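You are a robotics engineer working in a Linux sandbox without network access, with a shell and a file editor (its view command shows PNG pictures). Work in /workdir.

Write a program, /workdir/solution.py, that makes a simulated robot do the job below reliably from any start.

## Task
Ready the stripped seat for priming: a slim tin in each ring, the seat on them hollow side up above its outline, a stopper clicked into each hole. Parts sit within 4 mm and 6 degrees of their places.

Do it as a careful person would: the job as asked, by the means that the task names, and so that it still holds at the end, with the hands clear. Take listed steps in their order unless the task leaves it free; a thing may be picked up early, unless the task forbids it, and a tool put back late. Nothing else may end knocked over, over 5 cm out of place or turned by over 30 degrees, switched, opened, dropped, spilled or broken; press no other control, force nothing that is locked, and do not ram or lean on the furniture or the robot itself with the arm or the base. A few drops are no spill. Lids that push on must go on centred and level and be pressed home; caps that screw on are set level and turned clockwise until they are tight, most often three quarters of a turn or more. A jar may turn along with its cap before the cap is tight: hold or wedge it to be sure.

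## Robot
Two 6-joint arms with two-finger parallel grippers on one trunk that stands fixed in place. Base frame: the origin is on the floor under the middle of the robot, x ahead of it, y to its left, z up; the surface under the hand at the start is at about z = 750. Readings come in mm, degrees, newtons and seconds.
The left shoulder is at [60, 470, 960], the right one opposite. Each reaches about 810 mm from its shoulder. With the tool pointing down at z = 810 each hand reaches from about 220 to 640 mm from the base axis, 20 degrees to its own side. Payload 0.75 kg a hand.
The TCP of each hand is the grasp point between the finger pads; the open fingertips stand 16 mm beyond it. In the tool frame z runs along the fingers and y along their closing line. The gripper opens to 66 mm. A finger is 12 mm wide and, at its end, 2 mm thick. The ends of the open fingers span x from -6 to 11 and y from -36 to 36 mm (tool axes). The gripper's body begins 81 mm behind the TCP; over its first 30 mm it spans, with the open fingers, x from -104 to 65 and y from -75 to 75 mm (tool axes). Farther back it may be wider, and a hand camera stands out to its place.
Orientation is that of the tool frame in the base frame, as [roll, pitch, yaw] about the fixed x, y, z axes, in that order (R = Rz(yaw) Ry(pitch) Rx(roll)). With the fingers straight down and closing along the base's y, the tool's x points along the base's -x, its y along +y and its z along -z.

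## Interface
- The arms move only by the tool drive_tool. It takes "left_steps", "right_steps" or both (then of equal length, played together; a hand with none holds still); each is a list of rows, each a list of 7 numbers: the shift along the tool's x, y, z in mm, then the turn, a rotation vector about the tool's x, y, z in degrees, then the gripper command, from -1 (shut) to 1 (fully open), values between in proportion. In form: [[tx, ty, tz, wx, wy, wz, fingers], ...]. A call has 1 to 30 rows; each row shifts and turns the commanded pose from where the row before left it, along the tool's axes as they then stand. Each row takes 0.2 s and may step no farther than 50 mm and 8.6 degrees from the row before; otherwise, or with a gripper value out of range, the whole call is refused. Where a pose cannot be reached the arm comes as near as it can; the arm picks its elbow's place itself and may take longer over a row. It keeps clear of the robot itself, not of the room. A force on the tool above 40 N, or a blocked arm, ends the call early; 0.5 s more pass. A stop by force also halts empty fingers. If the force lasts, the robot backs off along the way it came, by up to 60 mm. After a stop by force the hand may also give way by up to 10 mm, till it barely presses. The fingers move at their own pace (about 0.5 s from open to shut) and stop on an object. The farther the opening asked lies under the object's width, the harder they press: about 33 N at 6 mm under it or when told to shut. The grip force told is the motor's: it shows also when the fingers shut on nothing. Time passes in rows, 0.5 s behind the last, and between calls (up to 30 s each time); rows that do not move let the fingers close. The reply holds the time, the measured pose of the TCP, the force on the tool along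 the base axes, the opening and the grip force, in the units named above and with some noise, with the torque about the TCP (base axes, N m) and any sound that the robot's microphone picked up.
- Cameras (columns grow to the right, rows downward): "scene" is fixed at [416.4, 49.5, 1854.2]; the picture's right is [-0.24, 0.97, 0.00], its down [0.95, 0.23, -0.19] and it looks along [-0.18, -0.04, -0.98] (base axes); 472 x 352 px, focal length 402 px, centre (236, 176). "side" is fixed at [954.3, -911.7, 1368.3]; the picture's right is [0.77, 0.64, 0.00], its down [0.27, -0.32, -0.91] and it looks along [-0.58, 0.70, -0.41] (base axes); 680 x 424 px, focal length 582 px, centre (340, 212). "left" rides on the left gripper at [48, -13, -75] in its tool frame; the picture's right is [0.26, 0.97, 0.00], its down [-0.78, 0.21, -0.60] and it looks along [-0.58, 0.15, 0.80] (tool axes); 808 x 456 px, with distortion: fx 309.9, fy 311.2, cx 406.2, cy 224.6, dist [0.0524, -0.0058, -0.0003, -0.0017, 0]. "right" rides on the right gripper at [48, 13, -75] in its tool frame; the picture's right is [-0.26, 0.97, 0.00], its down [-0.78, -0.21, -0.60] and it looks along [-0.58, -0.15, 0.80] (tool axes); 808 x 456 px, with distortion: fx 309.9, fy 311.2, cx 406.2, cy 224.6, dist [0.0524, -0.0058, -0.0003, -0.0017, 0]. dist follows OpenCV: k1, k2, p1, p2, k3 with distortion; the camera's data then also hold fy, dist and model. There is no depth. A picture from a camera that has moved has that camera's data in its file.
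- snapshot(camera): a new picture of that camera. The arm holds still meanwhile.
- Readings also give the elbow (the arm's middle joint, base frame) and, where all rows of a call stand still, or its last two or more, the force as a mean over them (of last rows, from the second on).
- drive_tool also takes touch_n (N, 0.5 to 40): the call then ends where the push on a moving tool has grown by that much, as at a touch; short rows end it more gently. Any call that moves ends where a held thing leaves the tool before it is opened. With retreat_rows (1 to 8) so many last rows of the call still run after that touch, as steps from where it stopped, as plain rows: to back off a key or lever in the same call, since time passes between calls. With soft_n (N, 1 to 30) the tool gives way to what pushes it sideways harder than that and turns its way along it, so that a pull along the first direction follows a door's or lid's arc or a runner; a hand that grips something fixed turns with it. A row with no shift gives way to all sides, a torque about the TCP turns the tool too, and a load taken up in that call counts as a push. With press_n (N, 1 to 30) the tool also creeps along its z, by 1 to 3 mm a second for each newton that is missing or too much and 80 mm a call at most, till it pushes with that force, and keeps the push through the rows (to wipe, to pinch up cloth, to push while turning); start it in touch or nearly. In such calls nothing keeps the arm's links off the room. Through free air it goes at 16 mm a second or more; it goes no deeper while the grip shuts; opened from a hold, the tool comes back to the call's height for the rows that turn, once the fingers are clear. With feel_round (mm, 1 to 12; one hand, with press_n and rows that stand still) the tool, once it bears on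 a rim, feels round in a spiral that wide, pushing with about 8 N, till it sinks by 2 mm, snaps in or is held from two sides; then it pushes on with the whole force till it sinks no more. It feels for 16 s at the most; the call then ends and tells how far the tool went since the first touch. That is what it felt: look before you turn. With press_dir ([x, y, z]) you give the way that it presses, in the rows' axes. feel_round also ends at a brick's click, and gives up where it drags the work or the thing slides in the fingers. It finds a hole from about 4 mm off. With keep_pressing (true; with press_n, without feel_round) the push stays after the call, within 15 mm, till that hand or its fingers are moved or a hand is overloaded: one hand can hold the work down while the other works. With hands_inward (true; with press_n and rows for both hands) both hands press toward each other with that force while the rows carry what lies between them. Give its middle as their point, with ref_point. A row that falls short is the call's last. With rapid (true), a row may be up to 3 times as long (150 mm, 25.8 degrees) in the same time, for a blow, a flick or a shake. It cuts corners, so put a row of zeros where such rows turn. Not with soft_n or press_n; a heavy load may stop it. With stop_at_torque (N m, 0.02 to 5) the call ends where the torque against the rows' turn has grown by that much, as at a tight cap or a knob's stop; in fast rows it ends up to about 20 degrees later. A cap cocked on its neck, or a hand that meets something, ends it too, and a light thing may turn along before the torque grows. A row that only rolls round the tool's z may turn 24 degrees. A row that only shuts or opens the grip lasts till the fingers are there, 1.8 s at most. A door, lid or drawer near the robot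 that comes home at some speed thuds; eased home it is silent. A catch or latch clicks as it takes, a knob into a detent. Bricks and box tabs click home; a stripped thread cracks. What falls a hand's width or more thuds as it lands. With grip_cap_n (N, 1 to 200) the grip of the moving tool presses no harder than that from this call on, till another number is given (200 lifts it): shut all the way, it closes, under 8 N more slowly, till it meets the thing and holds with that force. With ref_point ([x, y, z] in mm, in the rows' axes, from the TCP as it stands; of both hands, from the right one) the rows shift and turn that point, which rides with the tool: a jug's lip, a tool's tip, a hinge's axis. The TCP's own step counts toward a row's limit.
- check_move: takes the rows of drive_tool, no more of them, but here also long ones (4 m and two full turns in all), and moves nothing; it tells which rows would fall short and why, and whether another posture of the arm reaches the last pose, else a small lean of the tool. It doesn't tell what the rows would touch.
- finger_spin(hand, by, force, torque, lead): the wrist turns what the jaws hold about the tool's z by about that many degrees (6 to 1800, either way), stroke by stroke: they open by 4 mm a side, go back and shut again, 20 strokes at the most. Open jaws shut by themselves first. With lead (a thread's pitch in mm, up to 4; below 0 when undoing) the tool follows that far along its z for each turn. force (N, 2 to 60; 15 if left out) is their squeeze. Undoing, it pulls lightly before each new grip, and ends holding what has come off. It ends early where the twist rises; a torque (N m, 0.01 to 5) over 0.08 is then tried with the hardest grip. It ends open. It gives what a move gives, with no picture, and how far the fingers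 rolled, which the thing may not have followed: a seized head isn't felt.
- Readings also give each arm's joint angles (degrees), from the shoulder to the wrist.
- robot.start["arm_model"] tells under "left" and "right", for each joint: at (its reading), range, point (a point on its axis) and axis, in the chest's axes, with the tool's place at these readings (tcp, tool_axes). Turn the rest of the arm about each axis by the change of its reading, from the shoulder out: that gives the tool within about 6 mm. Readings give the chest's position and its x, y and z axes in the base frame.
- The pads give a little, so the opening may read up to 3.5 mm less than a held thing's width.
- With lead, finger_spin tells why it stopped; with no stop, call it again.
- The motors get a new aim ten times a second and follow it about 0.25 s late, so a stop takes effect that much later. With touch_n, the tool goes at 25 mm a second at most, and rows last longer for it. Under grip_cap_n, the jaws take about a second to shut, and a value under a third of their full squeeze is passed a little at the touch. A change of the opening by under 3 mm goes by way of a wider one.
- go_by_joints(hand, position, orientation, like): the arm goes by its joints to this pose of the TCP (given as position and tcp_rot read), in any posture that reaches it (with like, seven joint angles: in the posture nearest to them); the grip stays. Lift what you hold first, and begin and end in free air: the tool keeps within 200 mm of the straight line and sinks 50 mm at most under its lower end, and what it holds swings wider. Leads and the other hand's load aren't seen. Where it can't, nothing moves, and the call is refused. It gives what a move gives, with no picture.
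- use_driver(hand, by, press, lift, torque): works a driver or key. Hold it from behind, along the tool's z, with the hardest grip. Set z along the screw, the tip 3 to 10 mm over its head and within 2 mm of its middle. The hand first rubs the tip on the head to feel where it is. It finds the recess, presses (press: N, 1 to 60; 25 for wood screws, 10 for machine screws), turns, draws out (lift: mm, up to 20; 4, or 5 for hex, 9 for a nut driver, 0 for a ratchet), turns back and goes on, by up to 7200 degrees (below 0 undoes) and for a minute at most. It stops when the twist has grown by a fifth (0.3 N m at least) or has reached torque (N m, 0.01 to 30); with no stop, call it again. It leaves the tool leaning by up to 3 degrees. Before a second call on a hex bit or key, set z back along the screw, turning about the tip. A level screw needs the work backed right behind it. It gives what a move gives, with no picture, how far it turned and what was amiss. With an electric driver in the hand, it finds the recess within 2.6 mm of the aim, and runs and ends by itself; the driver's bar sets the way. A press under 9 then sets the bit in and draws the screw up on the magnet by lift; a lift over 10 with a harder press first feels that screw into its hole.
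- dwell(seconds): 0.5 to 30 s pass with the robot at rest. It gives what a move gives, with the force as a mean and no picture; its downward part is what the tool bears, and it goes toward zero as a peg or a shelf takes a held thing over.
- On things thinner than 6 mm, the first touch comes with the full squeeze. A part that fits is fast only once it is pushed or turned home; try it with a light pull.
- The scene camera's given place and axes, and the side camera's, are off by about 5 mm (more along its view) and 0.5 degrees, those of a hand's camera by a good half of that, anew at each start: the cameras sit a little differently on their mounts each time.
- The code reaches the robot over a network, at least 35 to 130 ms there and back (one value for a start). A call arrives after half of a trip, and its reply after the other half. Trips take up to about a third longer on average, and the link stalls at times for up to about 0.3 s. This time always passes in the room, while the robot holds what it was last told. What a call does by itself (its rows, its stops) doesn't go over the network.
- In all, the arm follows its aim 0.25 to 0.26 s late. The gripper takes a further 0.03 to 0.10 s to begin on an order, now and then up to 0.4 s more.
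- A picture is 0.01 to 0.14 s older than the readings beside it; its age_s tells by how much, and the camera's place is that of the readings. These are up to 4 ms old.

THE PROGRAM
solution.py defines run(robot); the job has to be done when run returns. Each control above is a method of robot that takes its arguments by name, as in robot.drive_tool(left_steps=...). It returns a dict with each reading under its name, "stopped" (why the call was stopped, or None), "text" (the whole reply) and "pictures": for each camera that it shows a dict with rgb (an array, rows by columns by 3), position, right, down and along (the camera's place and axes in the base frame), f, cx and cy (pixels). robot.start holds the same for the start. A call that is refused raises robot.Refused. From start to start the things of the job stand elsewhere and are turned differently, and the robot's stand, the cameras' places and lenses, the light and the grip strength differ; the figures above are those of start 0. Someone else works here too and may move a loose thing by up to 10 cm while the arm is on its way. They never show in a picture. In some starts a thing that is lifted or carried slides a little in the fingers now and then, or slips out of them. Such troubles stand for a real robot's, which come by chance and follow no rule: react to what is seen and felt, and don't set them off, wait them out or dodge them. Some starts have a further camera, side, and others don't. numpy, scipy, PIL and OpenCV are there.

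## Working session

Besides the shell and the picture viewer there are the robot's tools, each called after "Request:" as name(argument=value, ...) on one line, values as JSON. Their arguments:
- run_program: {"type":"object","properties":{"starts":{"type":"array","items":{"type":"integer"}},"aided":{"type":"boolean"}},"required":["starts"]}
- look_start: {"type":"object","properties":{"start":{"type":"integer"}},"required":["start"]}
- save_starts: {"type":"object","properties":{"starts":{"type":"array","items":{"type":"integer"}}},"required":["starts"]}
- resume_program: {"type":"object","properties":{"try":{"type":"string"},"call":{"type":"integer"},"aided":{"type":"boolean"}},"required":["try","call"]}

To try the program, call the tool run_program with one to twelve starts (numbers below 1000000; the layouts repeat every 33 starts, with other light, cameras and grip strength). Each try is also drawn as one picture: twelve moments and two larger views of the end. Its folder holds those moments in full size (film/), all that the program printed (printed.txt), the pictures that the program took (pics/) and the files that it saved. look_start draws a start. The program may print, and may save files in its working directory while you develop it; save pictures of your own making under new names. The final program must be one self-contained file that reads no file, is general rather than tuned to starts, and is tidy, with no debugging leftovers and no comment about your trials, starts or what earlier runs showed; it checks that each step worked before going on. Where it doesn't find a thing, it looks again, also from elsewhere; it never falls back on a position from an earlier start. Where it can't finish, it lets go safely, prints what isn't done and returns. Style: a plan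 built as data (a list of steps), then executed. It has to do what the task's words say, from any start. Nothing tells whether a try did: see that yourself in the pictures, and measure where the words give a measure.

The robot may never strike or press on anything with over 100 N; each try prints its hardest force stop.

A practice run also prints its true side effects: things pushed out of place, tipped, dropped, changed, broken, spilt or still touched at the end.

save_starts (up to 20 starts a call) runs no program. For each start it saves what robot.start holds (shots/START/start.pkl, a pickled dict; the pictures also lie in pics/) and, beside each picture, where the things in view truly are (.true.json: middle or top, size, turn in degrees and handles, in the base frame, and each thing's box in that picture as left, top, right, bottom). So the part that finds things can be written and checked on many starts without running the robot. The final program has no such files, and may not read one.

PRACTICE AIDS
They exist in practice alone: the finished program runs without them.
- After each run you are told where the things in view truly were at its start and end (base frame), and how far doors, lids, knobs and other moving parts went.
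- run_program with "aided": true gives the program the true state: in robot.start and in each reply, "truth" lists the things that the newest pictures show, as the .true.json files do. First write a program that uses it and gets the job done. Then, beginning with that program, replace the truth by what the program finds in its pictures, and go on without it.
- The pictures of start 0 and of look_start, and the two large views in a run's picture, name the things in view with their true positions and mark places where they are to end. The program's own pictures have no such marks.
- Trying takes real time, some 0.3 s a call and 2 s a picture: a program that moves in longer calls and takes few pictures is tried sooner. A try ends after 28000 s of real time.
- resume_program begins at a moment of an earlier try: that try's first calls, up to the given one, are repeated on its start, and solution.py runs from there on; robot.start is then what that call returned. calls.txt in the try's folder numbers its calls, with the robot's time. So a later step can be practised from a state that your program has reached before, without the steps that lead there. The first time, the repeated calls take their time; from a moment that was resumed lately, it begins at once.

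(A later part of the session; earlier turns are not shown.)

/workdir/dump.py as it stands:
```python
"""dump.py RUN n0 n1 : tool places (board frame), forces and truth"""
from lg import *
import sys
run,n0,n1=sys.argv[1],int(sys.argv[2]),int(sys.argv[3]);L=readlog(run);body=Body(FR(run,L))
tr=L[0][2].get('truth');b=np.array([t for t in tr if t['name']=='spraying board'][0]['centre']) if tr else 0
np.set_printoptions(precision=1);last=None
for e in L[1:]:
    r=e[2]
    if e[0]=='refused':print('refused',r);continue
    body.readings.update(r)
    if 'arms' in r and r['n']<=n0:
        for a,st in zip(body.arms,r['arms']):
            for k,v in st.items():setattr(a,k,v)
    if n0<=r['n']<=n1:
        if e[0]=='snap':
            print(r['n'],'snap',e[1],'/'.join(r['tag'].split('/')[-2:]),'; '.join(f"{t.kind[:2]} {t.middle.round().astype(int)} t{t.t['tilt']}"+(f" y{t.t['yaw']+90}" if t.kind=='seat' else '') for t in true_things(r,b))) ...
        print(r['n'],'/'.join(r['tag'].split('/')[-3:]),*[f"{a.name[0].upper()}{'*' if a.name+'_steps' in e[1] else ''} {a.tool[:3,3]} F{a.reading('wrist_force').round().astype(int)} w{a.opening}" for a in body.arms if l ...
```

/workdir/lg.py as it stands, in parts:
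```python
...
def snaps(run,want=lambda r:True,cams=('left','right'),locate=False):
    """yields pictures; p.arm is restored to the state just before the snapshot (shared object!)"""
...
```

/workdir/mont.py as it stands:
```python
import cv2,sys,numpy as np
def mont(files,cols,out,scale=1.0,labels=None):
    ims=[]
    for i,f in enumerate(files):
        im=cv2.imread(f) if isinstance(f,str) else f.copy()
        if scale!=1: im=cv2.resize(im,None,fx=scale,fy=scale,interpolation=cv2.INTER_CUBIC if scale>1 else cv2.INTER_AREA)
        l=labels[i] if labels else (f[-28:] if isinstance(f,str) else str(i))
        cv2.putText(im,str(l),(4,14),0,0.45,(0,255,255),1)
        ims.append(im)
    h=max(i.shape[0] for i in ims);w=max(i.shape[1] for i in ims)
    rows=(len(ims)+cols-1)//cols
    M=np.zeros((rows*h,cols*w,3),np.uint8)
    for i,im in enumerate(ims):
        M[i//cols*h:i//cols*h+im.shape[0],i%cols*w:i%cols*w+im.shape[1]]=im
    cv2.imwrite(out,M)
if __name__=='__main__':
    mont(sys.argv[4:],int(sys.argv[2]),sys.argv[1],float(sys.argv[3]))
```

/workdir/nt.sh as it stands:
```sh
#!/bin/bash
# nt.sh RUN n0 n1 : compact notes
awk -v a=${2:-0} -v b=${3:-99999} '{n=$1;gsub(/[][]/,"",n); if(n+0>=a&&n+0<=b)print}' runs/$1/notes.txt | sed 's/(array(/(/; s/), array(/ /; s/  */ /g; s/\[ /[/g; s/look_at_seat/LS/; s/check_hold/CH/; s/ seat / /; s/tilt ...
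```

```bash
cd /workdir; python - <<'E'
from lg import *
ps=[p.rgb[...,::-1].copy() for p in snaps('022_start64',lambda r:176<r['n']<187,cams=('left','right','scene'))]
ps[0]=cv2.resize(ps[0][60:290,30:440],None,fx=1.95,fy=1.95)
mont([ps[0],ps[2],ps[3],ps[4]],2,'v/a.png')
E
./nt.sh 022_start50 140 345 | grep -v "^\S* CH" | cut -c1-150
```

```text
[141] inspect right tin [14.3 -471.1 35.5] tilt 1 | err [-0.7 0.9 -1.5] tilt 0
[153] PRINT Not yet so that no st is in the way: the tin is not in the hand.
[154] let_go/put_away/put/travel/go STOP stopped in row 1 (right hand): the held thing left the tool; the commanded pose is now the measured one HEARD
[157] == the parts are found clock 218.30 [0. 0. 0. 0. 0. 0. 1. 0.4] [0. 0.1 -0.1 0.1 0.1 0.1 1. 0.5]
[166] [0.2 258. 8. ] yaw 0.1 | err [0.2 1. 0. ] yaw 0.0
[166] tin [-52. -245.6 44.8] tilt 1 | err [-0. -0.6 -1.2] tilt 0
[166] tin [13.6 -472.7 35.9] tilt 1 | err [-0.4 1.3 -1.1] tilt 0
[166] st [17.5 -361.8 19.3] | err [0.5 3.2 6.3] tilt 0
[166] st [-124.4 -187.5 -0.1] | err [0.6 3.5 -4.1] tilt 0
[166] st [-110.1 -439.1 7.9] | err [0.9 2.9 3.9] tilt 0
[166] == a tin stands in each ring clock 229.10 [0. 0. 0. 0. 0. 0. 1. 0.4] [0. 0.2 -0.1 0.2 0.2 -0.1 0.9 0.5]
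[168] inspect right tin [12.7 -474.2 35.3] tilt 1 | err [-1.3 -0.2 -1.7] tilt 0
[195] inspect right tin [-0.6 -27.9 46.3] tilt 1 | err [-0.6 -0.9 0.3] tilt 0
[195] == a tin stands in each ring clock 278.20 [0. 0. 0. 0. 0. 0. 1. 0.4] [-0. -0.3 -0. 0. -0.1 0. 1.1 0.5]
[197] inspect right tin [-51.9 -245. 44.6] tilt 1 | err [0.1 0. -1.4] tilt 0
[222] inspect right tin [-0.8 -162.9 45.7] tilt 1 | err [-0.8 -0.9 -0.3] tilt 0
[222] == the lies within reach of both hands clock 306.60 [0. 0. 0. 0. 0. 0. 1. 0.4] [0. -0.3 0. -0.1 -0. 0.1 1.1 0.6]
[226] LS left [-1.5 259.2 7.9] yaw -0.3 | err [-1.5 2.2 -0.1] yaw 0.0 ([53, 189] [100., 56.]))
[229] LS left [-1.6 259.4 7.9] yaw -0.1 | err [-1.6 2.4 -0.1] yaw 0.0 ([70, 155] [96., 76.]))
[242] == the lies within reach of both hands clock 357.70 [0.1 -0.5 0.3 0.3 0.1 -0.4 0.9 0.3] [0. 0. 0. 0. 0. 0. 1.1 0.6]
[245] LS left [-47.3 92.6 7.9] yaw -23.2 | err [-0.3 0.6 -0.1] yaw -23.0 ([91, 212] [100., 85.]))
[245] == the lies on the tins clock 361.10 [0.1 -0.4 0.3 0.1 0. -0.3 0.9 0.3] [0. 0. 0. 0. 0. 0. 1.1 0.6]
[249] LS right [-47.6 92.4 7.9] yaw -23.1 | err [-0.6 0.4 -0.1] yaw -23.0 ([106, 230] [98., 73.]))
[253] LS left [-48.3 92.8 7.8] yaw -23.2 | err [-1.3 0.8 -0.2] yaw -23.0 ([108, 196] [100., 60.]))
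[253] measure_seat [-47.8 92.4 7.8] yaw -23.2 | err [-0.8 0.4 -0.2] yaw -23.0
[258] LS left [-46.4 93. 8. ] yaw -22.6 | err [0.6 1. -0. ] yaw -23.0 ([0, 84] [0., 95.]))
[264] LS right [-47.2 92.3 7.9] yaw -23.2 | err [-0.2 0.3 -0.1] yaw -23.0 ([38, 132] [97., 93.]))
[272] lifted left [-2.2 2.7 0.7 -0.8 -0.5 -1.1] 0.70 3.30
[273] lifted right [1.3 -1.4 0.5 0.1 0.2 -1.1] 0.77 3.10
[274] lift_the_seat/carry STOP stopped in row 8 (right hand): the held thing left the tool; the commanded pose is now the measured one HEARD None
[274] PRINT Not yet so that the lies on the tins: the seat was stopped or lost on its way.
[280] == the parts are found clock 446.90 [0. 0.2 -0.1 -0. 0.3 -0. 0.9 0.3] [0.1 -0.3 -0.1 -0.3 -0. 0. 1.1 0.5]
[301] inspect right tin [-1. -162.9 46.2] tilt 1 | err [-1. -0.9 0.2] tilt 0
[303] inspect right tin [-0.7 -27.8 46.6] tilt 1 | err [-0.7 -0.8 0.6] tilt 0
[303] [-58.5 101. 8. ] yaw -29.6 | err [0.5 1. 0. ] yaw -29.0
[303] tin [-0.7 -27.8 46.6] tilt 1 | err [-0.7 -0.8 0.6] tilt 0
[303] tin [-1. -162.9 46.2] tilt 1 | err [-1. -0.9 0.2] tilt 0
[303] st [17.4 -362. 18.9] | err [0.4 3. 5.9] tilt 0
[303] st [-112.5 -439.7 6.3] | err [-1.5 2.3 2.3] tilt 0
[303] st [30.2 -365.7 2. ] tilt 92 | err [13.2 -0.7 -11. ] tilt 0
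[303] == no st is in the way clock 514.00 [0. 0. 0. 0. 0. 0. 0.8 0.3] [0. 0.2 0.1 0. -0.1 -0.2 1. 0.5]
[303] PRINT Not yet so that no st is in the way: no hand can get at a st that is in the way.
[303] == the parts are found clock 514.00 [0. 0. 0. 0. 0. 0. 0.8 0.3] [0. 0.2 0.1 0. -0.1 -0.2 1. 0.5]
[320] inspect right tin [-0.6 -162.6 46. ] tilt 1 | err [-0.6 -0.6 -0. ] tilt 0
[322] inspect right tin [-0.4 -27.5 46.5] tilt 1 | err [-0.4 -0.5 0.5] tilt 0
[322] [-58.5 101. 8. ] yaw -29.6 | err [0.5 1. 0. ] yaw -29.0
[322] tin [-0.6 -162.6 46. ] tilt 1 | err [-0.6 -0.6 -0. ] tilt 0
[322] tin [-0.4 -27.5 46.5] tilt 1 | err [-0.4 -0.5 0.5] tilt 0
[322] st [17.4 -362. 18.6] | err [0.4 3. 5.6] tilt 0
[322] st [-124.1 -194.4 2.3] | err [0.9 -3.4 -1.7] tilt 0
[322] st [175.9 -338.8 -1.1] tilt 89 | err [158.9 26.2 -14.1] tilt 0
[322] == no st is in the way clock 571.50 [0. 0. 0. 0. 0. 0. 0.7 0.3] [-0.1 0.3 -0.3 0.1 0.2 -0.3 1.1 0.6]
[322] PRINT Not yet so that no st is in the way: no hand can get at a st that is in the way.
[322] == the parts are found clock 571.50 [0. 0. 0. 0. 0. 0. 0.7 0.3] [-0.1 0.3 -0.3 0.1 0.2 -0.3 1.1 0.6]
[339] inspect right tin [-0.6 -162.7 45.7] tilt 1 | err [-0.6 -0.7 -0.3] tilt 0
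[341] inspect right tin [-0.3 -27.6 46.4] tilt 1 | err [-0.3 -0.6 0.4] tilt 0
[341] [-58.6 101. 8. ] yaw -29.6 | err [0.4 1. 0. ] yaw -29.0
[341] tin [-0.6 -162.7 45.7] tilt 1 | err [-0.6 -0.7 -0.3] tilt 0
[341] tin [-0.3 -27.6 46.4] tilt 1 | err [-0.3 -0.6 0.4] tilt 0
[341] st [-124.2 -190.3 1.8] tilt 2 | err [0.8 0.7 -2.2] tilt 0
[341] st [17.5 -361.9 19.2] | err [0.5 3.1 6.2] tilt 0
[341] st [-110.1 -439.1 8. ] tilt 1 | err [0.9 2.9 4. ] tilt 0
[341] == the lies within reach of both hands clock 629.50 [0. 0. 0. 0. 0. 0. 0.7 0.3] [-0.1 0.3 -0.5 0.1 0.3 -0.2 1.3 0.6]
[345] LS left [-58.4 100.1 7.9] yaw -29.1 | err [0.6 0.1 -0.1] yaw -29.0 ([87, 216] [100., 83.]))
[345] == the lies on the tins clock 640.50 [0.1 0.1 -0. -0.1 -0. -0. 0.7 0.3] [0. 0. 0. 0. 0. 0. 1.2 0.6]
```

View /workdir/v/a.png

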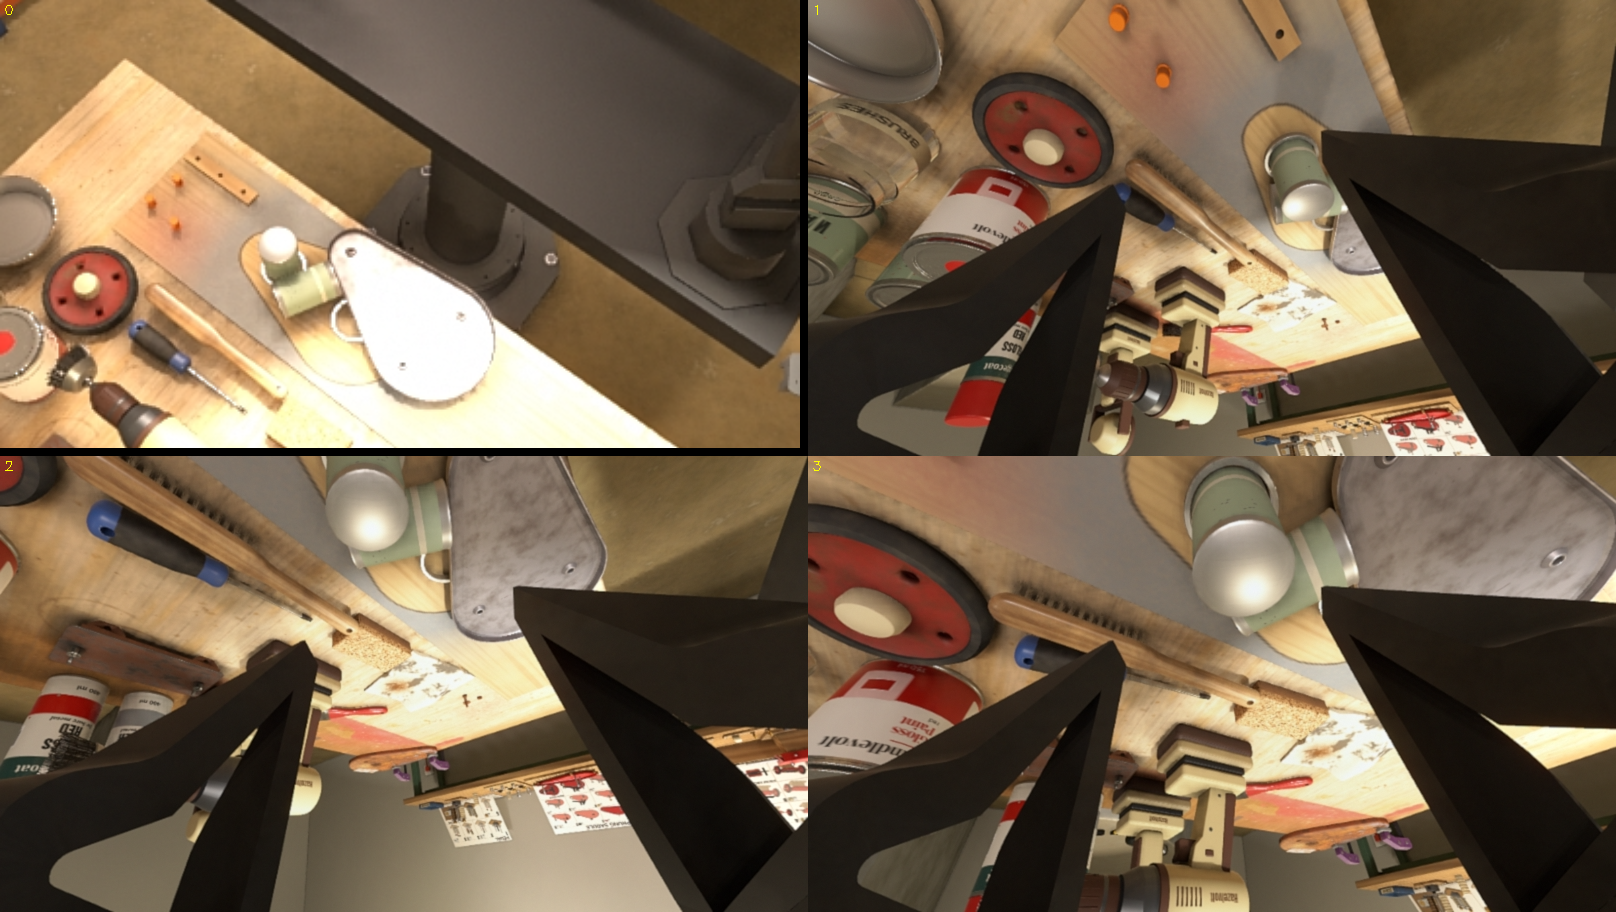

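```bash
cd /workdir; sed -n 80,254p src/b_pictures.py
```

```text
            hull = cv2.convexHull(np.clip(self.pixels(q), -4000, 4000).astype(np.float32))
            hull = np.rint(hull).astype(np.int32)
            cv2.fillConvexPoly(mask, hull, 255)
            if margin:
                cv2.polylines(mask, [hull], True, 255, 2 * margin)
        return mask


# How each kind of edge shows: its channel, its form, and the contrast that counts as seen.
# A step rises toward the sample's "across" direction; a band is lower than both its sides.
KINDS = {"line": ("light", "band", 0.06), "steel": ("warm", "band", 0.15), "brighter": ("light", "step", 0.15),
         "warmer": ("warm", "step", 0.08), "orange": ("orange", "step", 0.06), "greener": ("green", "step", 0.03),
         "any": (None, "change", 0.07)}
GAINS = (("light", 0.4), ("warm", 0.7), ("red", 1.3))


class Edges:
    """Samples on a thing's edges: place, direction along and across, kind and width."""

    def __init__(self, points, tangents, across, kind, width=0.0):
        self.points = np.asarray(points, float)
        count = len(self.points)
        self.tangents = unit(np.broadcast_to(tangents, (count, 3)))
        self.across = unit(np.broadcast_to(across, (count, 3)))
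        self.kind = np.broadcast_to(kind, count)
        self.width = np.broadcast_to(width, count)

    def __getitem__(self, keep):
        return Edges(self.points[keep], self.tangents[keep], self.across[keep], self.kind[keep], self.width[keep])

    def __add__(self, other):
        return Edges(*(np.concatenate([getattr(self, name), getattr(other, name)])
                       for name in ("points", "tangents", "across", "kind", "width")))


def circle(centre, radius, count, kind, width=0.0, outward=1):
    a = np.linspace(0, 2 * np.pi, count, endpoint=False)
    out = np.column_stack([np.cos(a), np.sin(a), 0 * a])
    return Edges(np.asarray(centre) + radius * out, np.cross(Z, out), outward * out, kind, width)


def segment(a, b, count, across, kind):
    return Edges(np.linspace(a, b, count), np.subtract(b, a), across, kind)


class Scan:
    """The contrast of a model's edges, scanned across each of them in one picture."""

    def __init__(self, picture, edges, seen_as, hidden, reach, step):
        q = apply(seen_as, edges.points)
        keep = picture.shows(q, hidden)
        edges, q, R = edges[keep], q[keep], seen_as[:3, :3]
        self.picture, self.points, self.kind = picture, edges.points, edges.kind
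        self.uv = picture.pixels(q)
        tangent = unit(picture.pixels(q + 0.1 * edges.tangents @ R.T) - self.uv)
        normal = tangent[:, ::-1] * [-1, 1]
        scale = 10 * ((picture.pixels(q + 0.1 * edges.across @ R.T) - self.uv) * normal).sum(1)
        self.normal = normal * np.where(scale < 0, -1, 1)[:, None]
        self.offsets = np.arange(-reach, reach + 1e-6, step)
        self.contrast = np.zeros((len(q), len(self.offsets)), np.float32)
        for kind in set(edges.kind):
            some = edges.kind == kind
            self.contrast[some] = self.profile(some, np.maximum(edges.width * abs(scale) / 2, 1.0)[some], *KINDS[kind])
        path = self.uv[:, None] + self.normal[:, None] * self.offsets[:, None]
        self.contrast[picture.sample(picture.hidden if hidden is None else hidden, path) > 0] = 0

    def profile(self, some, half, channel, form, least):
        def rise(at):
            path = uv + normal * (self.offsets + at[:, None])[..., None]
            return (picture.sample(picture.soft, path + normal) - picture.sample(picture.soft, path - normal)) / level

        # The light's level is held fixed over stretches of the scan, or edges would shift toward their dark side.
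        picture, uv, normal = self.picture, self.uv[some][:, None], self.normal[some][:, None]
        level = picture.sample(picture.around, uv + normal * 12 * np.rint(self.offsets / 12)[:, None])
        if form == "band":
            into, out = -CHANNELS[channel](rise(-half)), CHANNELS[channel](rise(half))
            return np.minimum(into + out, 6 * np.minimum(into, out)) / least
        change = rise(0 * half)
        if form == "step":
            return CHANNELS[channel](change) / least
        return np.sqrt(sum((gain * CHANNELS[name](change)) ** 2 for name, gain in GAINS)) / least

    def moves(self, seen_as):
        """How far each sample lies along its scan line when the thing is seen so."""
        return ((self.picture.pixels(apply(seen_as, self.points)) - self.uv) * self.normal).sum(1)

    def tops(self):
        """The contrast where it peaks, and nought elsewhere."""
        c = np.pad(self.contrast, ((0, 0), (1, 1)), constant_values=np.inf)
        return self.contrast * ((self.contrast >= c[:, :-2]) & (self.contrast > c[:, 2:]))

    def peaks(self):
        """For each sample the offset of its best edge, nearer ones preferred, and whether there is one."""
        c, t, tops = self.contrast, self.offsets, self.tops()[:, 1:-1]
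        i = np.argmax((tops > 1) * np.clip(tops, 0, 9) ** 0.5 / (1 + (1.5 * t[1:-1] / t[-1]) ** 2), 1) + 1
        rows = np.arange(len(c))
        before, at, after = c[rows, i - 1], c[rows, i], c[rows, i + 1]
        fine = np.clip(0.5 * (before - after) / np.minimum(before - 2 * at + after, -1e-6), -1, 1)
        return t[i] + fine * (t[1] - t[0]), (tops > 1).any(1)


class Fit:
    """Fits unknowns x, with mean 0 and covariance prior, so that models lie on their edges.

    Each term is (picture, model, seen_as, hidden): seen_as(x) is the model's pose in the camera's
    axes, model(eye) gives the edges that show from a point in the model's frame, and hidden is
    a mask of what is covered, or None for the picture's own.
    """

    def __init__(self, terms, prior, noise=0.7):
        self.terms, self.prior, self.noise = terms, prior, noise
        self.x, self.cov = np.zeros(len(prior)), prior
        self.found, self.share = np.zeros(len(terms), int), np.zeros(len(terms))
        scans = self.scan(1, 1)
        if sum(len(s.points) for s in scans) < 6:
            return
        slope = self.slopes(scans)
        reach = min(3 * np.percentile(np.sqrt(((slope @ prior) * slope).sum(1)), 80), 70)
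        scale = 1.0
        while reach > 7:
            self.search(np.ceil(reach), 1.0, scale)
            reach, scale = reach / 3, scale / 2.5
        self.search(7, 0.25, max(scale, 0.3))
        for reach in (2.5, 2, 2):
            self.refine(reach)

    def scan(self, reach, step):
        views = [seen_as(self.x) for _, _, seen_as, _ in self.terms]
        return [Scan(picture, model(inv(view)[:3, 3]), view, hidden, reach, step)
                for (picture, model, _, hidden), view in zip(self.terms, views)]

    def moves(self, scans, x):
        return np.concatenate([s.moves(term[2](x)) for s, term in zip(scans, self.terms)])

    def slopes(self, scans):
        steps = 0.01 * np.sqrt(np.diag(self.prior))
        return np.column_stack([self.moves(scans, self.x + d) / h for d, h in zip(np.diag(steps), steps)])

    def search(self, reach, step, scale):
        """Random search, narrowing down, for the unknowns that put most samples on edges."""
        scans = self.scan(reach, step)
        tops = np.clip(np.vstack([s.tops() for s in scans]) / 2.5, 0, 1)
        if len(tops) < 6:
            return
        root = np.linalg.cholesky(self.prior)
        slope, here = self.slopes(scans) @ root, np.linalg.solve(root, self.x)
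        shape = np.linalg.cholesky(np.linalg.inv(np.eye(len(here)) + slope.T @ slope / len(slope) * (10 * scale / reach) ** 2))
        rng, size = np.random.default_rng(0), tops.shape[1]
        tries = np.vstack([0 * here, scale * rng.normal(size=(3000, len(here)))])
        for round_ in range(8):
            width = max(reach / 4 * 0.7 ** round_, 0.5 + step / 2) / step
            merit = np.minimum(tops @ np.exp(-(np.subtract.outer(range(size), range(size)) / width) ** 2 / 2), 1.2)
            merit = np.pad(merit - merit.mean(1, keepdims=True), ((0, 0), (1, 1)))
            at = np.clip(np.rint((tries @ slope.T + reach) / step + 1).astype(int), 0, size + 1)
            score = merit[np.arange(len(merit)), at].sum(1) - 0.4 * ((tries + here) ** 2).sum(1)
            best = tries[np.argsort(-score)[:40]]
            jitter = rng.normal(size=(1000, len(here))) @ shape.T * scale * 0.8 ** round_
            tries = np.vstack([best, np.repeat(best, 25, 0) + jitter])
        self.x = self.x + root @ best[0]

    def refine(self, reach):
        scans = self.scan(reach, 0.5)
        if sum(len(s.points) for s in scans) < 6:
            return
        wanted, seen = (np.concatenate(part) for part in zip(*(s.peaks() for s in scans)))
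        slope, stiff, d = self.slopes(scans), np.linalg.inv(self.prior), 0 * self.x
        for _ in range(5):
            weight = seen / (1 + ((wanted - slope @ d) / (reach / 4)) ** 2) / self.noise ** 2
            self.cov = np.linalg.inv(slope.T @ (slope * weight[:, None]) + stiff)
            d = self.cov @ (slope.T @ (weight * wanted) - stiff @ self.x)
        self.x = self.x + d
        good = np.split(seen & (abs(wanted - slope @ d) < 1.0), np.cumsum([len(s.points) for s in scans])[:-1])
        self.found = np.array([g.sum() for g in good])
        self.share = np.array([g.sum() / max(len(g), 1) for g in good])
```

```bash
cd /workdir; cat src/a_geometry.py | sed -n 1,117p; cat fake.py; cat ed.py
```

```text
import collections
import contextlib
import copy
import itertools
import re

import cv2
import numpy as np
from scipy.linalg import block_diag
from scipy.spatial.distance import cdist
from scipy.spatial.transform import Rotation

# ---------------------------------------------------------------- geometry
# Poses are 4 x 4 matrices in millimetres. Places are kept in the board's frame:
# origin in the middle of its top face, z up, y from the outline's nose to its rear.

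X, Y, Z = np.eye(3)


class Trouble(Exception):
    """A step did not work out."""


MISHAPS = (Trouble, ValueError, cv2.error)      # a picture that makes no sense may upset the arithmetic


def expect(condition, otherwise):
    if not condition:
        raise Trouble(otherwise)


def unit(v):
    v = np.asarray(v, float)
    return v / np.maximum(np.linalg.norm(v, axis=-1, keepdims=True), 1e-12)


def norm(v):
    return float(np.linalg.norm(v))


def cross(a, b):
    return np.array([a[1] * b[2] - a[2] * b[1], a[2] * b[0] - a[0] * b[2], a[0] * b[1] - a[1] * b[0]])


def turn(rotvec):
    return cv2.Rodrigues(np.asarray(rotvec, float))[0]


def about(axis, degrees):
    return turn(np.asarray(axis) * np.radians(degrees))


def rotvec(R):
    skew = np.array([R[2, 1] - R[1, 2], R[0, 2] - R[2, 0], R[1, 0] - R[0, 1]]) / 2
    sin, cos = norm(skew), (np.trace(R) - 1) / 2
    if cos < -0.9:
        return Rotation.from_matrix(R).as_rotvec()
    return skew * np.arctan2(sin, cos) / sin if sin > 1e-9 else skew


def angle(a, b):
    return float(np.degrees(np.arccos(np.clip(unit(a) @ unit(b), -1, 1))))


def pose(p=(0, 0, 0), R=None):
    T = np.eye(4)
    T[:3, 3] = p
    if R is not None:
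        T[:3, :3] = R
    return T


def inv(T):
    return pose(-T[:3, :3].T @ T[:3, 3], T[:3, :3].T)


def apply(T, points):
    return np.asarray(points, float) @ T[:3, :3].T + T[:3, 3]


def shifted(T, d):
    return pose(T[:3, 3] + d, T[:3, :3])


def nudged(T, d):
    """T shifted by d[:3] and turned about its own origin by d[3:] (radians), in the outer axes."""
    return pose(T[:3, 3] + d[:3], turn(d[3:6]) @ T[:3, :3])


def gap(A, B):
    """The nudge that takes B to A."""
    return np.concatenate([A[:3, 3] - B[:3, 3], rotvec(A[:3, :3] @ B[:3, :3].T)])


def between(A, B, stride=30.0, twist=7.0):
    """Poses on the straight way from A to B, without A, at most so many millimetres and degrees apart."""
    d = gap(B, A)
    count = int(max(1, np.ceil(norm(d[:3]) / stride), np.ceil(np.degrees(norm(d[3:])) / twist)))
    return [nudged(A, d * k / count) for k in range(1, count + 1)]


def along(p, axis):
    """A pose at p whose z is the given axis."""
    z = unit(axis)
    x = unit(cross(Y if abs(z[1]) < 0.9 else X, z))
    return pose(p, np.column_stack([x, cross(z, x), z]))


def spread(mm, degrees):
    """Covariance of a nudge."""
    return np.diag(np.r_[np.broadcast_to(mm, 3), np.radians(np.broadcast_to(degrees, 3))] ** 2)


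def tool_down(yaw=0.0, lean=0.0):
    """Fingers down, then leaning toward the heading yaw; the camera is on the side they lean away from."""
    return about(Z, yaw) @ about(Y, -lean) @ np.diag([-1.0, 1.0, -1.0])

"""fake.py starts... : planning logic on a perfect kinematic robot, no pictures"""
import sys,time,lib
from lib import *
from rp import true_things,dg
from util import start,truth
lib.dev=lambda *a:None;lib.dg=dg
class Fake:
    class Refused(Exception):pass
    def __init__(s,st):
        s.start=st;s.r={k:v for k,v in st.items() if k!='pictures'};s.rows=0
    def drive_tool(s,**kw):
        for a in s.job.arms:
            rows=kw.get(a.name+'_steps')
            if not rows:continue
            T=a.read;s.rows+=len(rows)
            for row in rows:T=T@pose(row[:3],turn(np.radians(row[3:6])))
            q=a.chain.inverse(T);j=np.zeros(7);j[a.chain.live]=np.degrees(q)
            s.r.update({a.name+'_position':T[:3,3],a.name+'_tcp_rot':Rotation.from_matrix(T[:3,:3]).as_euler('xyz',degrees=True),a.name+'_joint angles':j,a.name+'_width':max(33*(rows[-1][6]+1),3.)})
        return {**s.r,'stopped':None,'heard':'snap' if any(a.held and a.held.kind=='stopper' and 90<apply(a.tool,a.held.foot)[2]<96 for a in s.job.arms) else None}
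    def go_by_joints(s,**kw):return {}
class F: cov=np.eye(12)
class P: located=True;fit=F
def sim(s,mess=None):
    st=start(s);b=np.array([t for t in truth(s) if t['name']=='spraying board'][0]['centre']);f=Fake(st);job=Job(f);f.job=job;log=[]
    Arm.FRICTION=np.zeros(6);Arm.SAG=np.zeros(6);Arm.rejoin=lambda a:None
    for a in job.arms:a.base=pose(-b);a.friction*=0;job.body.follow({a:a.sweep(a.q,a.parked)})
    things=true_things({'truth':truth(s)},b)
    for t in things:
        if t.t['tilt']>45:
            for u in find_things(scene(st),t.kind,Room(pose(-b))):
                if norm(u.middle-t.middle)<20:t.T=u.T@pose();t.T=shifted(t.T,np.array(t.t['centre'])-b-t.middle);break
    if mess:mess(things,Room(pose(-b)))
    for kind,n,p in(('tin',2,[-60,-470,-9]),('stopper',3,[40,-450,-9])):
        if sum(t.kind==kind for t in things)<n:things.append(Thing(kind,pose(p)))
    job.room=Room(pose(-b),things);job.seat=[t for t in things if t.kind=='seat'][0];job.known=True
    job.look=job.snap=lambda a:P;job.look_at_seat=lambda a,u=None:P;job.check_hold=lambda a,p:None
    def inspect(arm,t):job.view(arm,t.middle,150+2.5*t.radius)
    job.inspect=inspect;lib.fit_thing=lambda p,t,*a:t if p is P else fit_thing(p,t,*a)
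    pt=lib.plan_taking
    def plan(arms,things,room,use):
        c,w=pt(arms,things,room,use)
        if len(arms)==1 or w is None:log.append('-' if w is None else f'{w[1].kind[0]}{w[0].name[0].upper()}{np.degrees(np.arcsin(-w[2][2,0])):.0f}:{c:.1f}')
        return c,w
    lib.plan_taking=plan;t0=time.time()
    for k in range(20):
        step=next((x for x in PLAN if not x.reached(job)),None)
        if step is None:break
        log.append(f'|{PLAN.index(step)}')
        try:step.action(job)
        except Trouble as e:log.append(f'TROUBLE {e}');break
    lib.plan_taking=pt
    print(s,b[:2].astype(int),' '.join(log),f'{time.time()-t0:.0f}s',f.rows,flush=True)
def scene(st):
    p=Picture(st['pictures']['scene']);p.T=inv(find_board(p))@p.T;return p
if __name__=='__main__':
    for s in eval(sys.argv[1]):sim(s)
import re
def sub(f,a,b,n=1):
    s=open('src/'+f).read(); assert s.count(a)>=1,(f,a[:60]); assert n!=1 or s.count(a)==1,(f,'multi',a[:60]); open('src/'+f,'w').write(s.replace(a,b))
def fn(f,name,new):
    """replace a def (method or function) by name"""
    s=open('src/'+f).read(); m=re.search(r'^( *)def '+name+r'\(.*?(?=^\n*(?:(?!\1 )[ ]*\S)|\Z)',s,re.S|re.M)
    L=s.split('\n');i=[k for k,l in enumerate(L) if re.match(r' *def '+name+r'\(',l)];assert len(i)==1,(name,i);i=i[0]
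    ind=len(L[i])-len(L[i].lstrip());j=i+1
    while j<len(L) and (not L[j].strip() or len(L[j])-len(L[j].lstrip())>ind):j+=1
    while not L[j-1].strip():j-=1
    if new: L[i:j]=new.strip('\n').split('\n')
    else:
        while j<len(L) and not L[j].strip():j+=1
        L[i:j]=[]
    open('src/'+f,'w').write('\n'.join(L))
```

```bash
cd /workdir
./nt.sh 022_start44 280 330 | cut -c1-150; ./nt.sh 022_start43 30 75 | cut -c1-150;  ./nt.sh 022_start56 30 45 | cut -c1-150; ./nt.sh 022_start61 205 250 | cut -c1-150; cat build.sh; cat t6.py | head -30
```

```text
[282] push 0 0 [0.3 0.5 8.4] [0.7 0.5 2.4] False
[283] force 5 [0.8 0.9 2.1] False
[284] click_a_st/push_in STOP None HEARD snap
[284] force 10 [1.1 1.1 -1.3] True
[290] LS right [-4.5 -90.6 100.1] yaw -0.4 | err [-4.5 -4.6 0.1] yaw 0.0 ([5, 100] [23., 57.]))
[290] == a st is clicked into the nose hole clock 527.50 [-0. -0. 0.2 0. 0. 0. 0.9 0.2] [-0. 0.4 -0.3 -0.1 0.4 0.1 1.1 0.2]
[295] inspect right st [60. -473.8 3.9] | err [2. 1.2 -0.1] tilt 0
[298] PRINT Not yet so that a st is clicked into the nose hole: the st is not where it was.
[300] == the parts are found clock 549.60 [0. 0. 0. 0. 0. 0. 0.9 0.3] [0.6 -0.3 -0.3 -0.7 1.1 1. 0.8 0.3]
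[312] [-0.3 -84.7 100. ] yaw -0.1 | err [-0.3 1.3 0. ] yaw 0.0
[312] tin [-0.4 -27.3 46.1] | err [-0.4 0.7 0.1] tilt 0
[312] tin [0.4 -162.6 45.8] tilt 1 | err [-0.6 0.4 -0.2] tilt 0
[312] st [58.2 -22.6 107.3] | err [-0.8 1.4 -0.7] tilt 0
[312] st [-56.8 -22. 106.8] | err [0.2 2. -1.2] tilt 0
[312] st [174.8 322.5 4.1] tilt 87 | err [115.8 346.5 -103.9] tilt 0
[312] == a st is clicked into the nose hole clock 566.40 [0. 0. 0. 0. 0. 0. 0.8 0.3] [0. -0. 0.3 -0.2 -0. -0.1 0.8 0.3]
[312] PRINT Not yet so that a st is clicked into the nose hole: no hand can bring a st to its hole.
[314] == the parts are found clock 595.40 [0. 0. 0. 0. 0. 0. 0.8 0.3] [0. -0. 0.3 -0.2 -0. -0.1 0.8 0.3]
[330] [-0.4 -84.7 100. ] yaw -0.1 | err [-0.4 1.3 0. ] yaw 0.0
[330] tin [-0.4 -27.3 46.1] | err [-0.4 0.7 0.1] tilt 0
[330] tin [0.4 -162.6 45.8] tilt 1 | err [-0.6 0.4 -0.2] tilt 0
[330] st [58.2 -22.6 107.3] | err [-0.8 1.4 -0.7] tilt 0
[330] st [-56.8 -22. 106.8] | err [0.2 2. -1.2] tilt 0
[330] st [6.8 -446.9 -2.8] tilt 91 | err [0.8 1.1 -0.8] tilt 92
[330] == a st is clicked into the nose hole clock 623.20 [-0.1 0.2 -0. 0.2 0.1 -0.2 0.8 0.4] [0. 0. 0. 0. 0. 0. 0.8 0.4]
[30] [1.8 279. 8. ] yaw -179.5 | err [0.8 -1. 0. ] yaw 181.0
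[30] tin [63.8 -304.8 46.9] tilt 1 | err [-2.2 1.2 0.9] tilt 0
[30] tin [-60. -179.6 45.2] tilt 1 | err [0. -0.6 -0.8] tilt 0
[30] st [69.9 -223.8 8.3] tilt 89 | err [3.9 3.2 -4.7] tilt 0
[30] st [-40.4 -68.4 15.4] tilt 1 | err [0.6 1.6 2.4] tilt 0
[30] st [-79.1 -473.8 4. ] tilt 1 | err [-0.1 1.2 -0. ] tilt 0
[30] == no st is in the way clock 54.00 [0. 0. 0. 0. 0. 0. 1.1 0.5] [0.1 0.2 -0. 0. 0. -0.2 0.9 0.5]
[32] inspect right st [-41. -70.1 13.6] | err [0. -0.1 0.6] tilt 0
[44] CH right [2.3 0. 9.8] axis [0.4 1.9 -100. ] w 12.20 0.79 st [-40.4 -70.5 47.6] tilt 1 | err [0.6 -0.5 -1.4] tilt 1
[46] CH right [2.7 0.1 8.9] axis [1.7 1.9 -100. ] w 12.20 0.68 st [-16.3 -380. 56.6] tilt 1 | err [-0.3 0. 1.6] tilt 0
[49] CH right [2.7 0.1 8.9] axis [1.5 2.4 -100. ] w 12.20 0.78 st [-15.6 -380.7 28.4] | err [-0.6 0.3 0.4] tilt 1
[58] inspect right st [-15.4 -380.3 14.3] | err [-0.4 -0.3 1.3] tilt 0
[58] == no st is in the way clock 105.70 [0. 0. 0. 0. 0. 0. 1.1 0.5] [-0.1 -0.1 -0.1 0.1 -0.1 -0. 1. 0.5]
[60] inspect right st [65.7 -226.8 13.3] | err [-0.3 0.2 0.3] tilt 0
[60] PRINT Not yet so that no st is in the way: the st cannot be taken as it lies.
[60] == the parts are found clock 112.90 [0. 0. 0. 0. 0. 0. 1.1 0.5] [-0. -0. -0.1 0.1 -0. 0. 1. 0.5]
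[69] [1.8 279. 8. ] yaw -179.5 | err [0.8 -1. 0. ] yaw 181.0
[69] tin [-59.9 -182.3 47.4] tilt 1 | err [0.1 -3.3 1.4] tilt 0
[69] tin [65. -302.2 52. ] | err [-1. 3.8 6. ] tilt 0
[69] st [-15.3 -379.5 13.3] tilt 1 | err [-0.3 0.5 0.3] tilt 0
[69] st [66. -226.2 11.6] | err [0. 0.8 -1.4] tilt 0
[69] st [-79.1 -473.9 3.9] tilt 1 | err [-0.1 1.1 -0.1] tilt 0
[69] == no st is in the way clock 128.40 [0. 0. 0. 0. 0. 0. 1.1 0.5] [0.1 0.1 -0. 0.2 0.1 -0.1 1. 0.5]
[71] inspect right st [65.7 -226.6 13.4] | err [-0.3 0.4 0.4] tilt 0
[30] [-24.7 326.3 8. ] yaw 2.7 | err [0.3 2.3 0. ] yaw 3.0
[30] tin [24.4 -248.6 45.6] tilt 1 | err [-0.6 0.4 -0.4] tilt 0
[30] tin [45.8 -489.5 37.1] tilt 1 | err [-2.2 0.5 0.1] tilt 0
[30] st [125.2 -221.2 -3.5] | err [16.2 14.8 -16.5] tilt 0
[30] st [109.3 -236.4 14.9] tilt 1 | err [0.3 -0.4 1.9] tilt 0
[30] st [-108. -441.9 5.5] tilt 1 | err [1. 2.1 1.5] tilt 0
[30] == no st is in the way clock 53.80 [0. 0. 0. 0. 0. 0. 0.9 0.5] [0.2 0.3 -0. 0. -0.2 -0.1 1. 0.3]
[32] inspect right st [108.7 -234.4 12.1] | err [-0.3 1.6 -0.9] tilt 0
[32] PRINT Not yet so that no st is in the way: the st cannot be taken as it lies.
[32] == the parts are found clock 69.00 [0. 0. 0. 0. 0. 0. 0.9 0.5] [0.1 -0.1 0.3 0.2 -0.2 -0.2 0.8 0.2]
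[41] [-24.7 326.3 8. ] yaw 2.7 | err [0.3 2.3 0. ] yaw 3.0
[41] tin [25.1 -248.7 47.9] tilt 2 | err [0.1 0.3 1.9] tilt 0
[41] tin [46.9 -489.2 36.8] tilt 1 | err [-1.1 0.8 -0.2] tilt 0
[41] st [109.5 -236.3 15.1] tilt 1 | err [0.5 -0.3 2.1] tilt 0
[41] st [-100.9 -329.7 13.8] tilt 1 | err [1.1 1.3 0.8] tilt 0
[41] st [-108. -442. 5.4] tilt 1 | err [1. 2. 1.4] tilt 0
[41] == no st is in the way clock 84.90 [0. 0. 0. 0. 0. 0. 0.9 0.5] [-0.2 0. 0.6 0.2 -0.6 -0.3 0.9 0.2]
[43] inspect right st [108.9 -234.4 11.4] tilt 1 | err [-0.1 1.6 -1.6] tilt 0
[208] LS left [0.5 -85.8 99.8] yaw -0.2 | err [0.5 0.2 -0.2] yaw 0.0 ([41, 213] [100., 61.]))
[208] measure_seat [0.3 -86. 99.8] yaw -0.3 | err [0.3 0. -0.2] yaw 0.0
[208] == a st is clicked into the far rear hole clock 364.50 [-0.1 -0.1 0. 0. 0. -0.2 1.1 0.5] [0. 0. 0. 0. 0. 0. 1.1 0.4]
[212] inspect right st [57.6 -382.2 14.1] tilt 1 | err [-0.4 -0.2 1.1] tilt 0
[224] CH right [7.1 -0. 10.4] axis [-71.9 1.5 -69.4] w 11.60 0.69 st [58.2 -381.9 50.3] tilt 5 | err [0.2 0.1 -1.7] tilt 0
[224] PRINT Not yet so that a st is clicked into the far rear hole: the st cannot be pushed in as it is held.
[226] CH right [7.1 0. 9.8] axis [-76.8 1.3 -64.1] w 11.60 0.79 st [58.1 -366.3 52.3] tilt 4 | err [0.1 -0.3 -1.7] tilt 5
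[229] CH right [6.9 -0.1 10.3] axis [-76.3 1. -64.7] w 11.60 0.69 st [60.4 -365.4 29.3] | err [0.4 0.6 -1.7] tilt 1
[235] == the parts are found clock 404.00 [0. 0. 0. 0. 0. 0. 1.1 0.5] [-0. -0.1 0. -0.1 -0.1 -0.3 1.1 0.4]
[245] [1. -85. 100.] yaw 0.1 | err [1. 1. 0.] yaw 0.0
[245] tin [-0.5 -27.6 45.6] tilt 1 | err [-0.5 -0.6 -0.4] tilt 0
[245] tin [0.5 -163.1 45.9] tilt 1 | err [-0.5 -0.1 -0.1] tilt 0
[245] st [60.5 -362.7 18.1] | err [1.5 0.3 5.1] tilt 0
[245] st [59.2 -439.4 5.1] tilt 1 | err [0.2 1.6 1.1] tilt 0
[245] st [-7.2 -417.5 15. ] tilt 1 | err [0.8 1.5 2. ] tilt 0
[245] == the lies above its outline clock 421.80 [0. 0. 0. 0. 0. 0. 1.1 0.5] [0. 0.1 0.1 -0.2 -0. 0.2 1. 0.5]
[247] LS right [0.2 -86.1 99.8] yaw -0.4 | err [0.2 -0.1 -0.2] yaw 0.0 ([34, 229] [100., 67.]))
#!/bin/bash
# build.sh [extra.py] : library + logging (+ extra) -> solution.py ; lib.py is the importable library
cd /workdir; cat src/[a-z]_*.py > lib.py; cat lib.py src/dev.py $1 > solution.py
from rp import *
from util import *
import time
for s in range(33):
    st=start(s);b=np.array([t for t in truth(s) if t['name']=='spraying board'][0]['centre']);t0=time.time();out=[]
    p=Picture(st['pictures']['scene']);B=find_board(p)
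    if B is None: print(s,'no board');continue
    p.T=inv(B)@p.T;t1=time.time();seat=find_seat(p,0,(-130,100),(130,480));t2=time.time();room=Room(pose(-b))
    T=true_things({'truth':truth(s)},b);ts=[t for t in T if t.kind=='seat'][0]
    def errs(k):
        F=find_things(p,k,room);tr=[t for t in T if t.kind==k]
        return len(tr),[(int(min([norm(f.middle-t.middle) for t in tr]+[999])),int(f.tilt),round(f.share,1)) for f in F]
    print(s,dg(gap(B,pose(b)))[[0,1,2,5]].round(),'seat',None if seat is None else (dg(gap(seat.T,ts.T))[[0,1,5]].round(),round(seat.share,2)),*errs('stopper'),*errs('tin'),np.diff([t0,t1,t2,time.time()]).round(1))
```

```bash
cd /workdir; python dump.py 022_start44 290 301 r | cut -c1-220; python - <<'E'
from lg import *
ims=[];L=[]
for p in snaps('022_start44',lambda r:294<r['n']<299):
    ims.append(p.rgb[...,::-1].copy());L.append(f'{p.n} {p.tag[-25:]}')
mont(ims,2,'v/a.png',0.9,L)
E
```

```text
290 snap right click_a_stopper/look_at_seat se [  0 -86 100] t0 y0.0; ti [  0 -28  46] t0; ti [   1 -163   46] t0; st [ 59 -24 108] t0; st [-57 -24 108] t0; st [  58 -475    4] t0
291 view/park/go R [-91.6 -45.8 147. ] F[ 2  4 -3] w39.9  
292 view/park/rejoin R [-91.7 -45.9 147.1] F[ 3  4 -4] w39.9  
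293 view/travel/go R* [  75.  -482.    79.9] F[1 0 3] w39.9  
294 view/open_to/open_to R* [  75.2 -482.1   79.4] F[0 0 3] w66.1  
295 snap right inspect/look se [  0 -86 100] t0 y0.0; ti [  0 -28  46] t0; ti [   1 -163   46] t0; st [ 59 -24 108] t0; st [-57 -24 108] t0; st [  58 -475    4] t0
296 take/open_to/open_to R* [  75.  -482.4   79. ] F[ 0 -1  2] w28.0  
297 take/travel/go R* [  69.  -468.3   45.1] F[1 0 2] w28.0  
298 snap right take/look se [  0 -86 100] t0 y0.0; ti [  0 -28  46] t0; ti [   1 -163   46] t0; st [ 59 -24 108] t0; st [-57 -24 108] t0; st [   5 -447    1] t74
299 let_go/stop_holding/relax R [  68.6 -468.3   43.5] F[1 0 3] w28.0  
300 let_go/stop_holding R [  68.  -468.    42.7] F[1 0 2] w28.0  
301 overview/park/go R [  67.9 -468.    42.5] F[0 0 2] w28.0  
```

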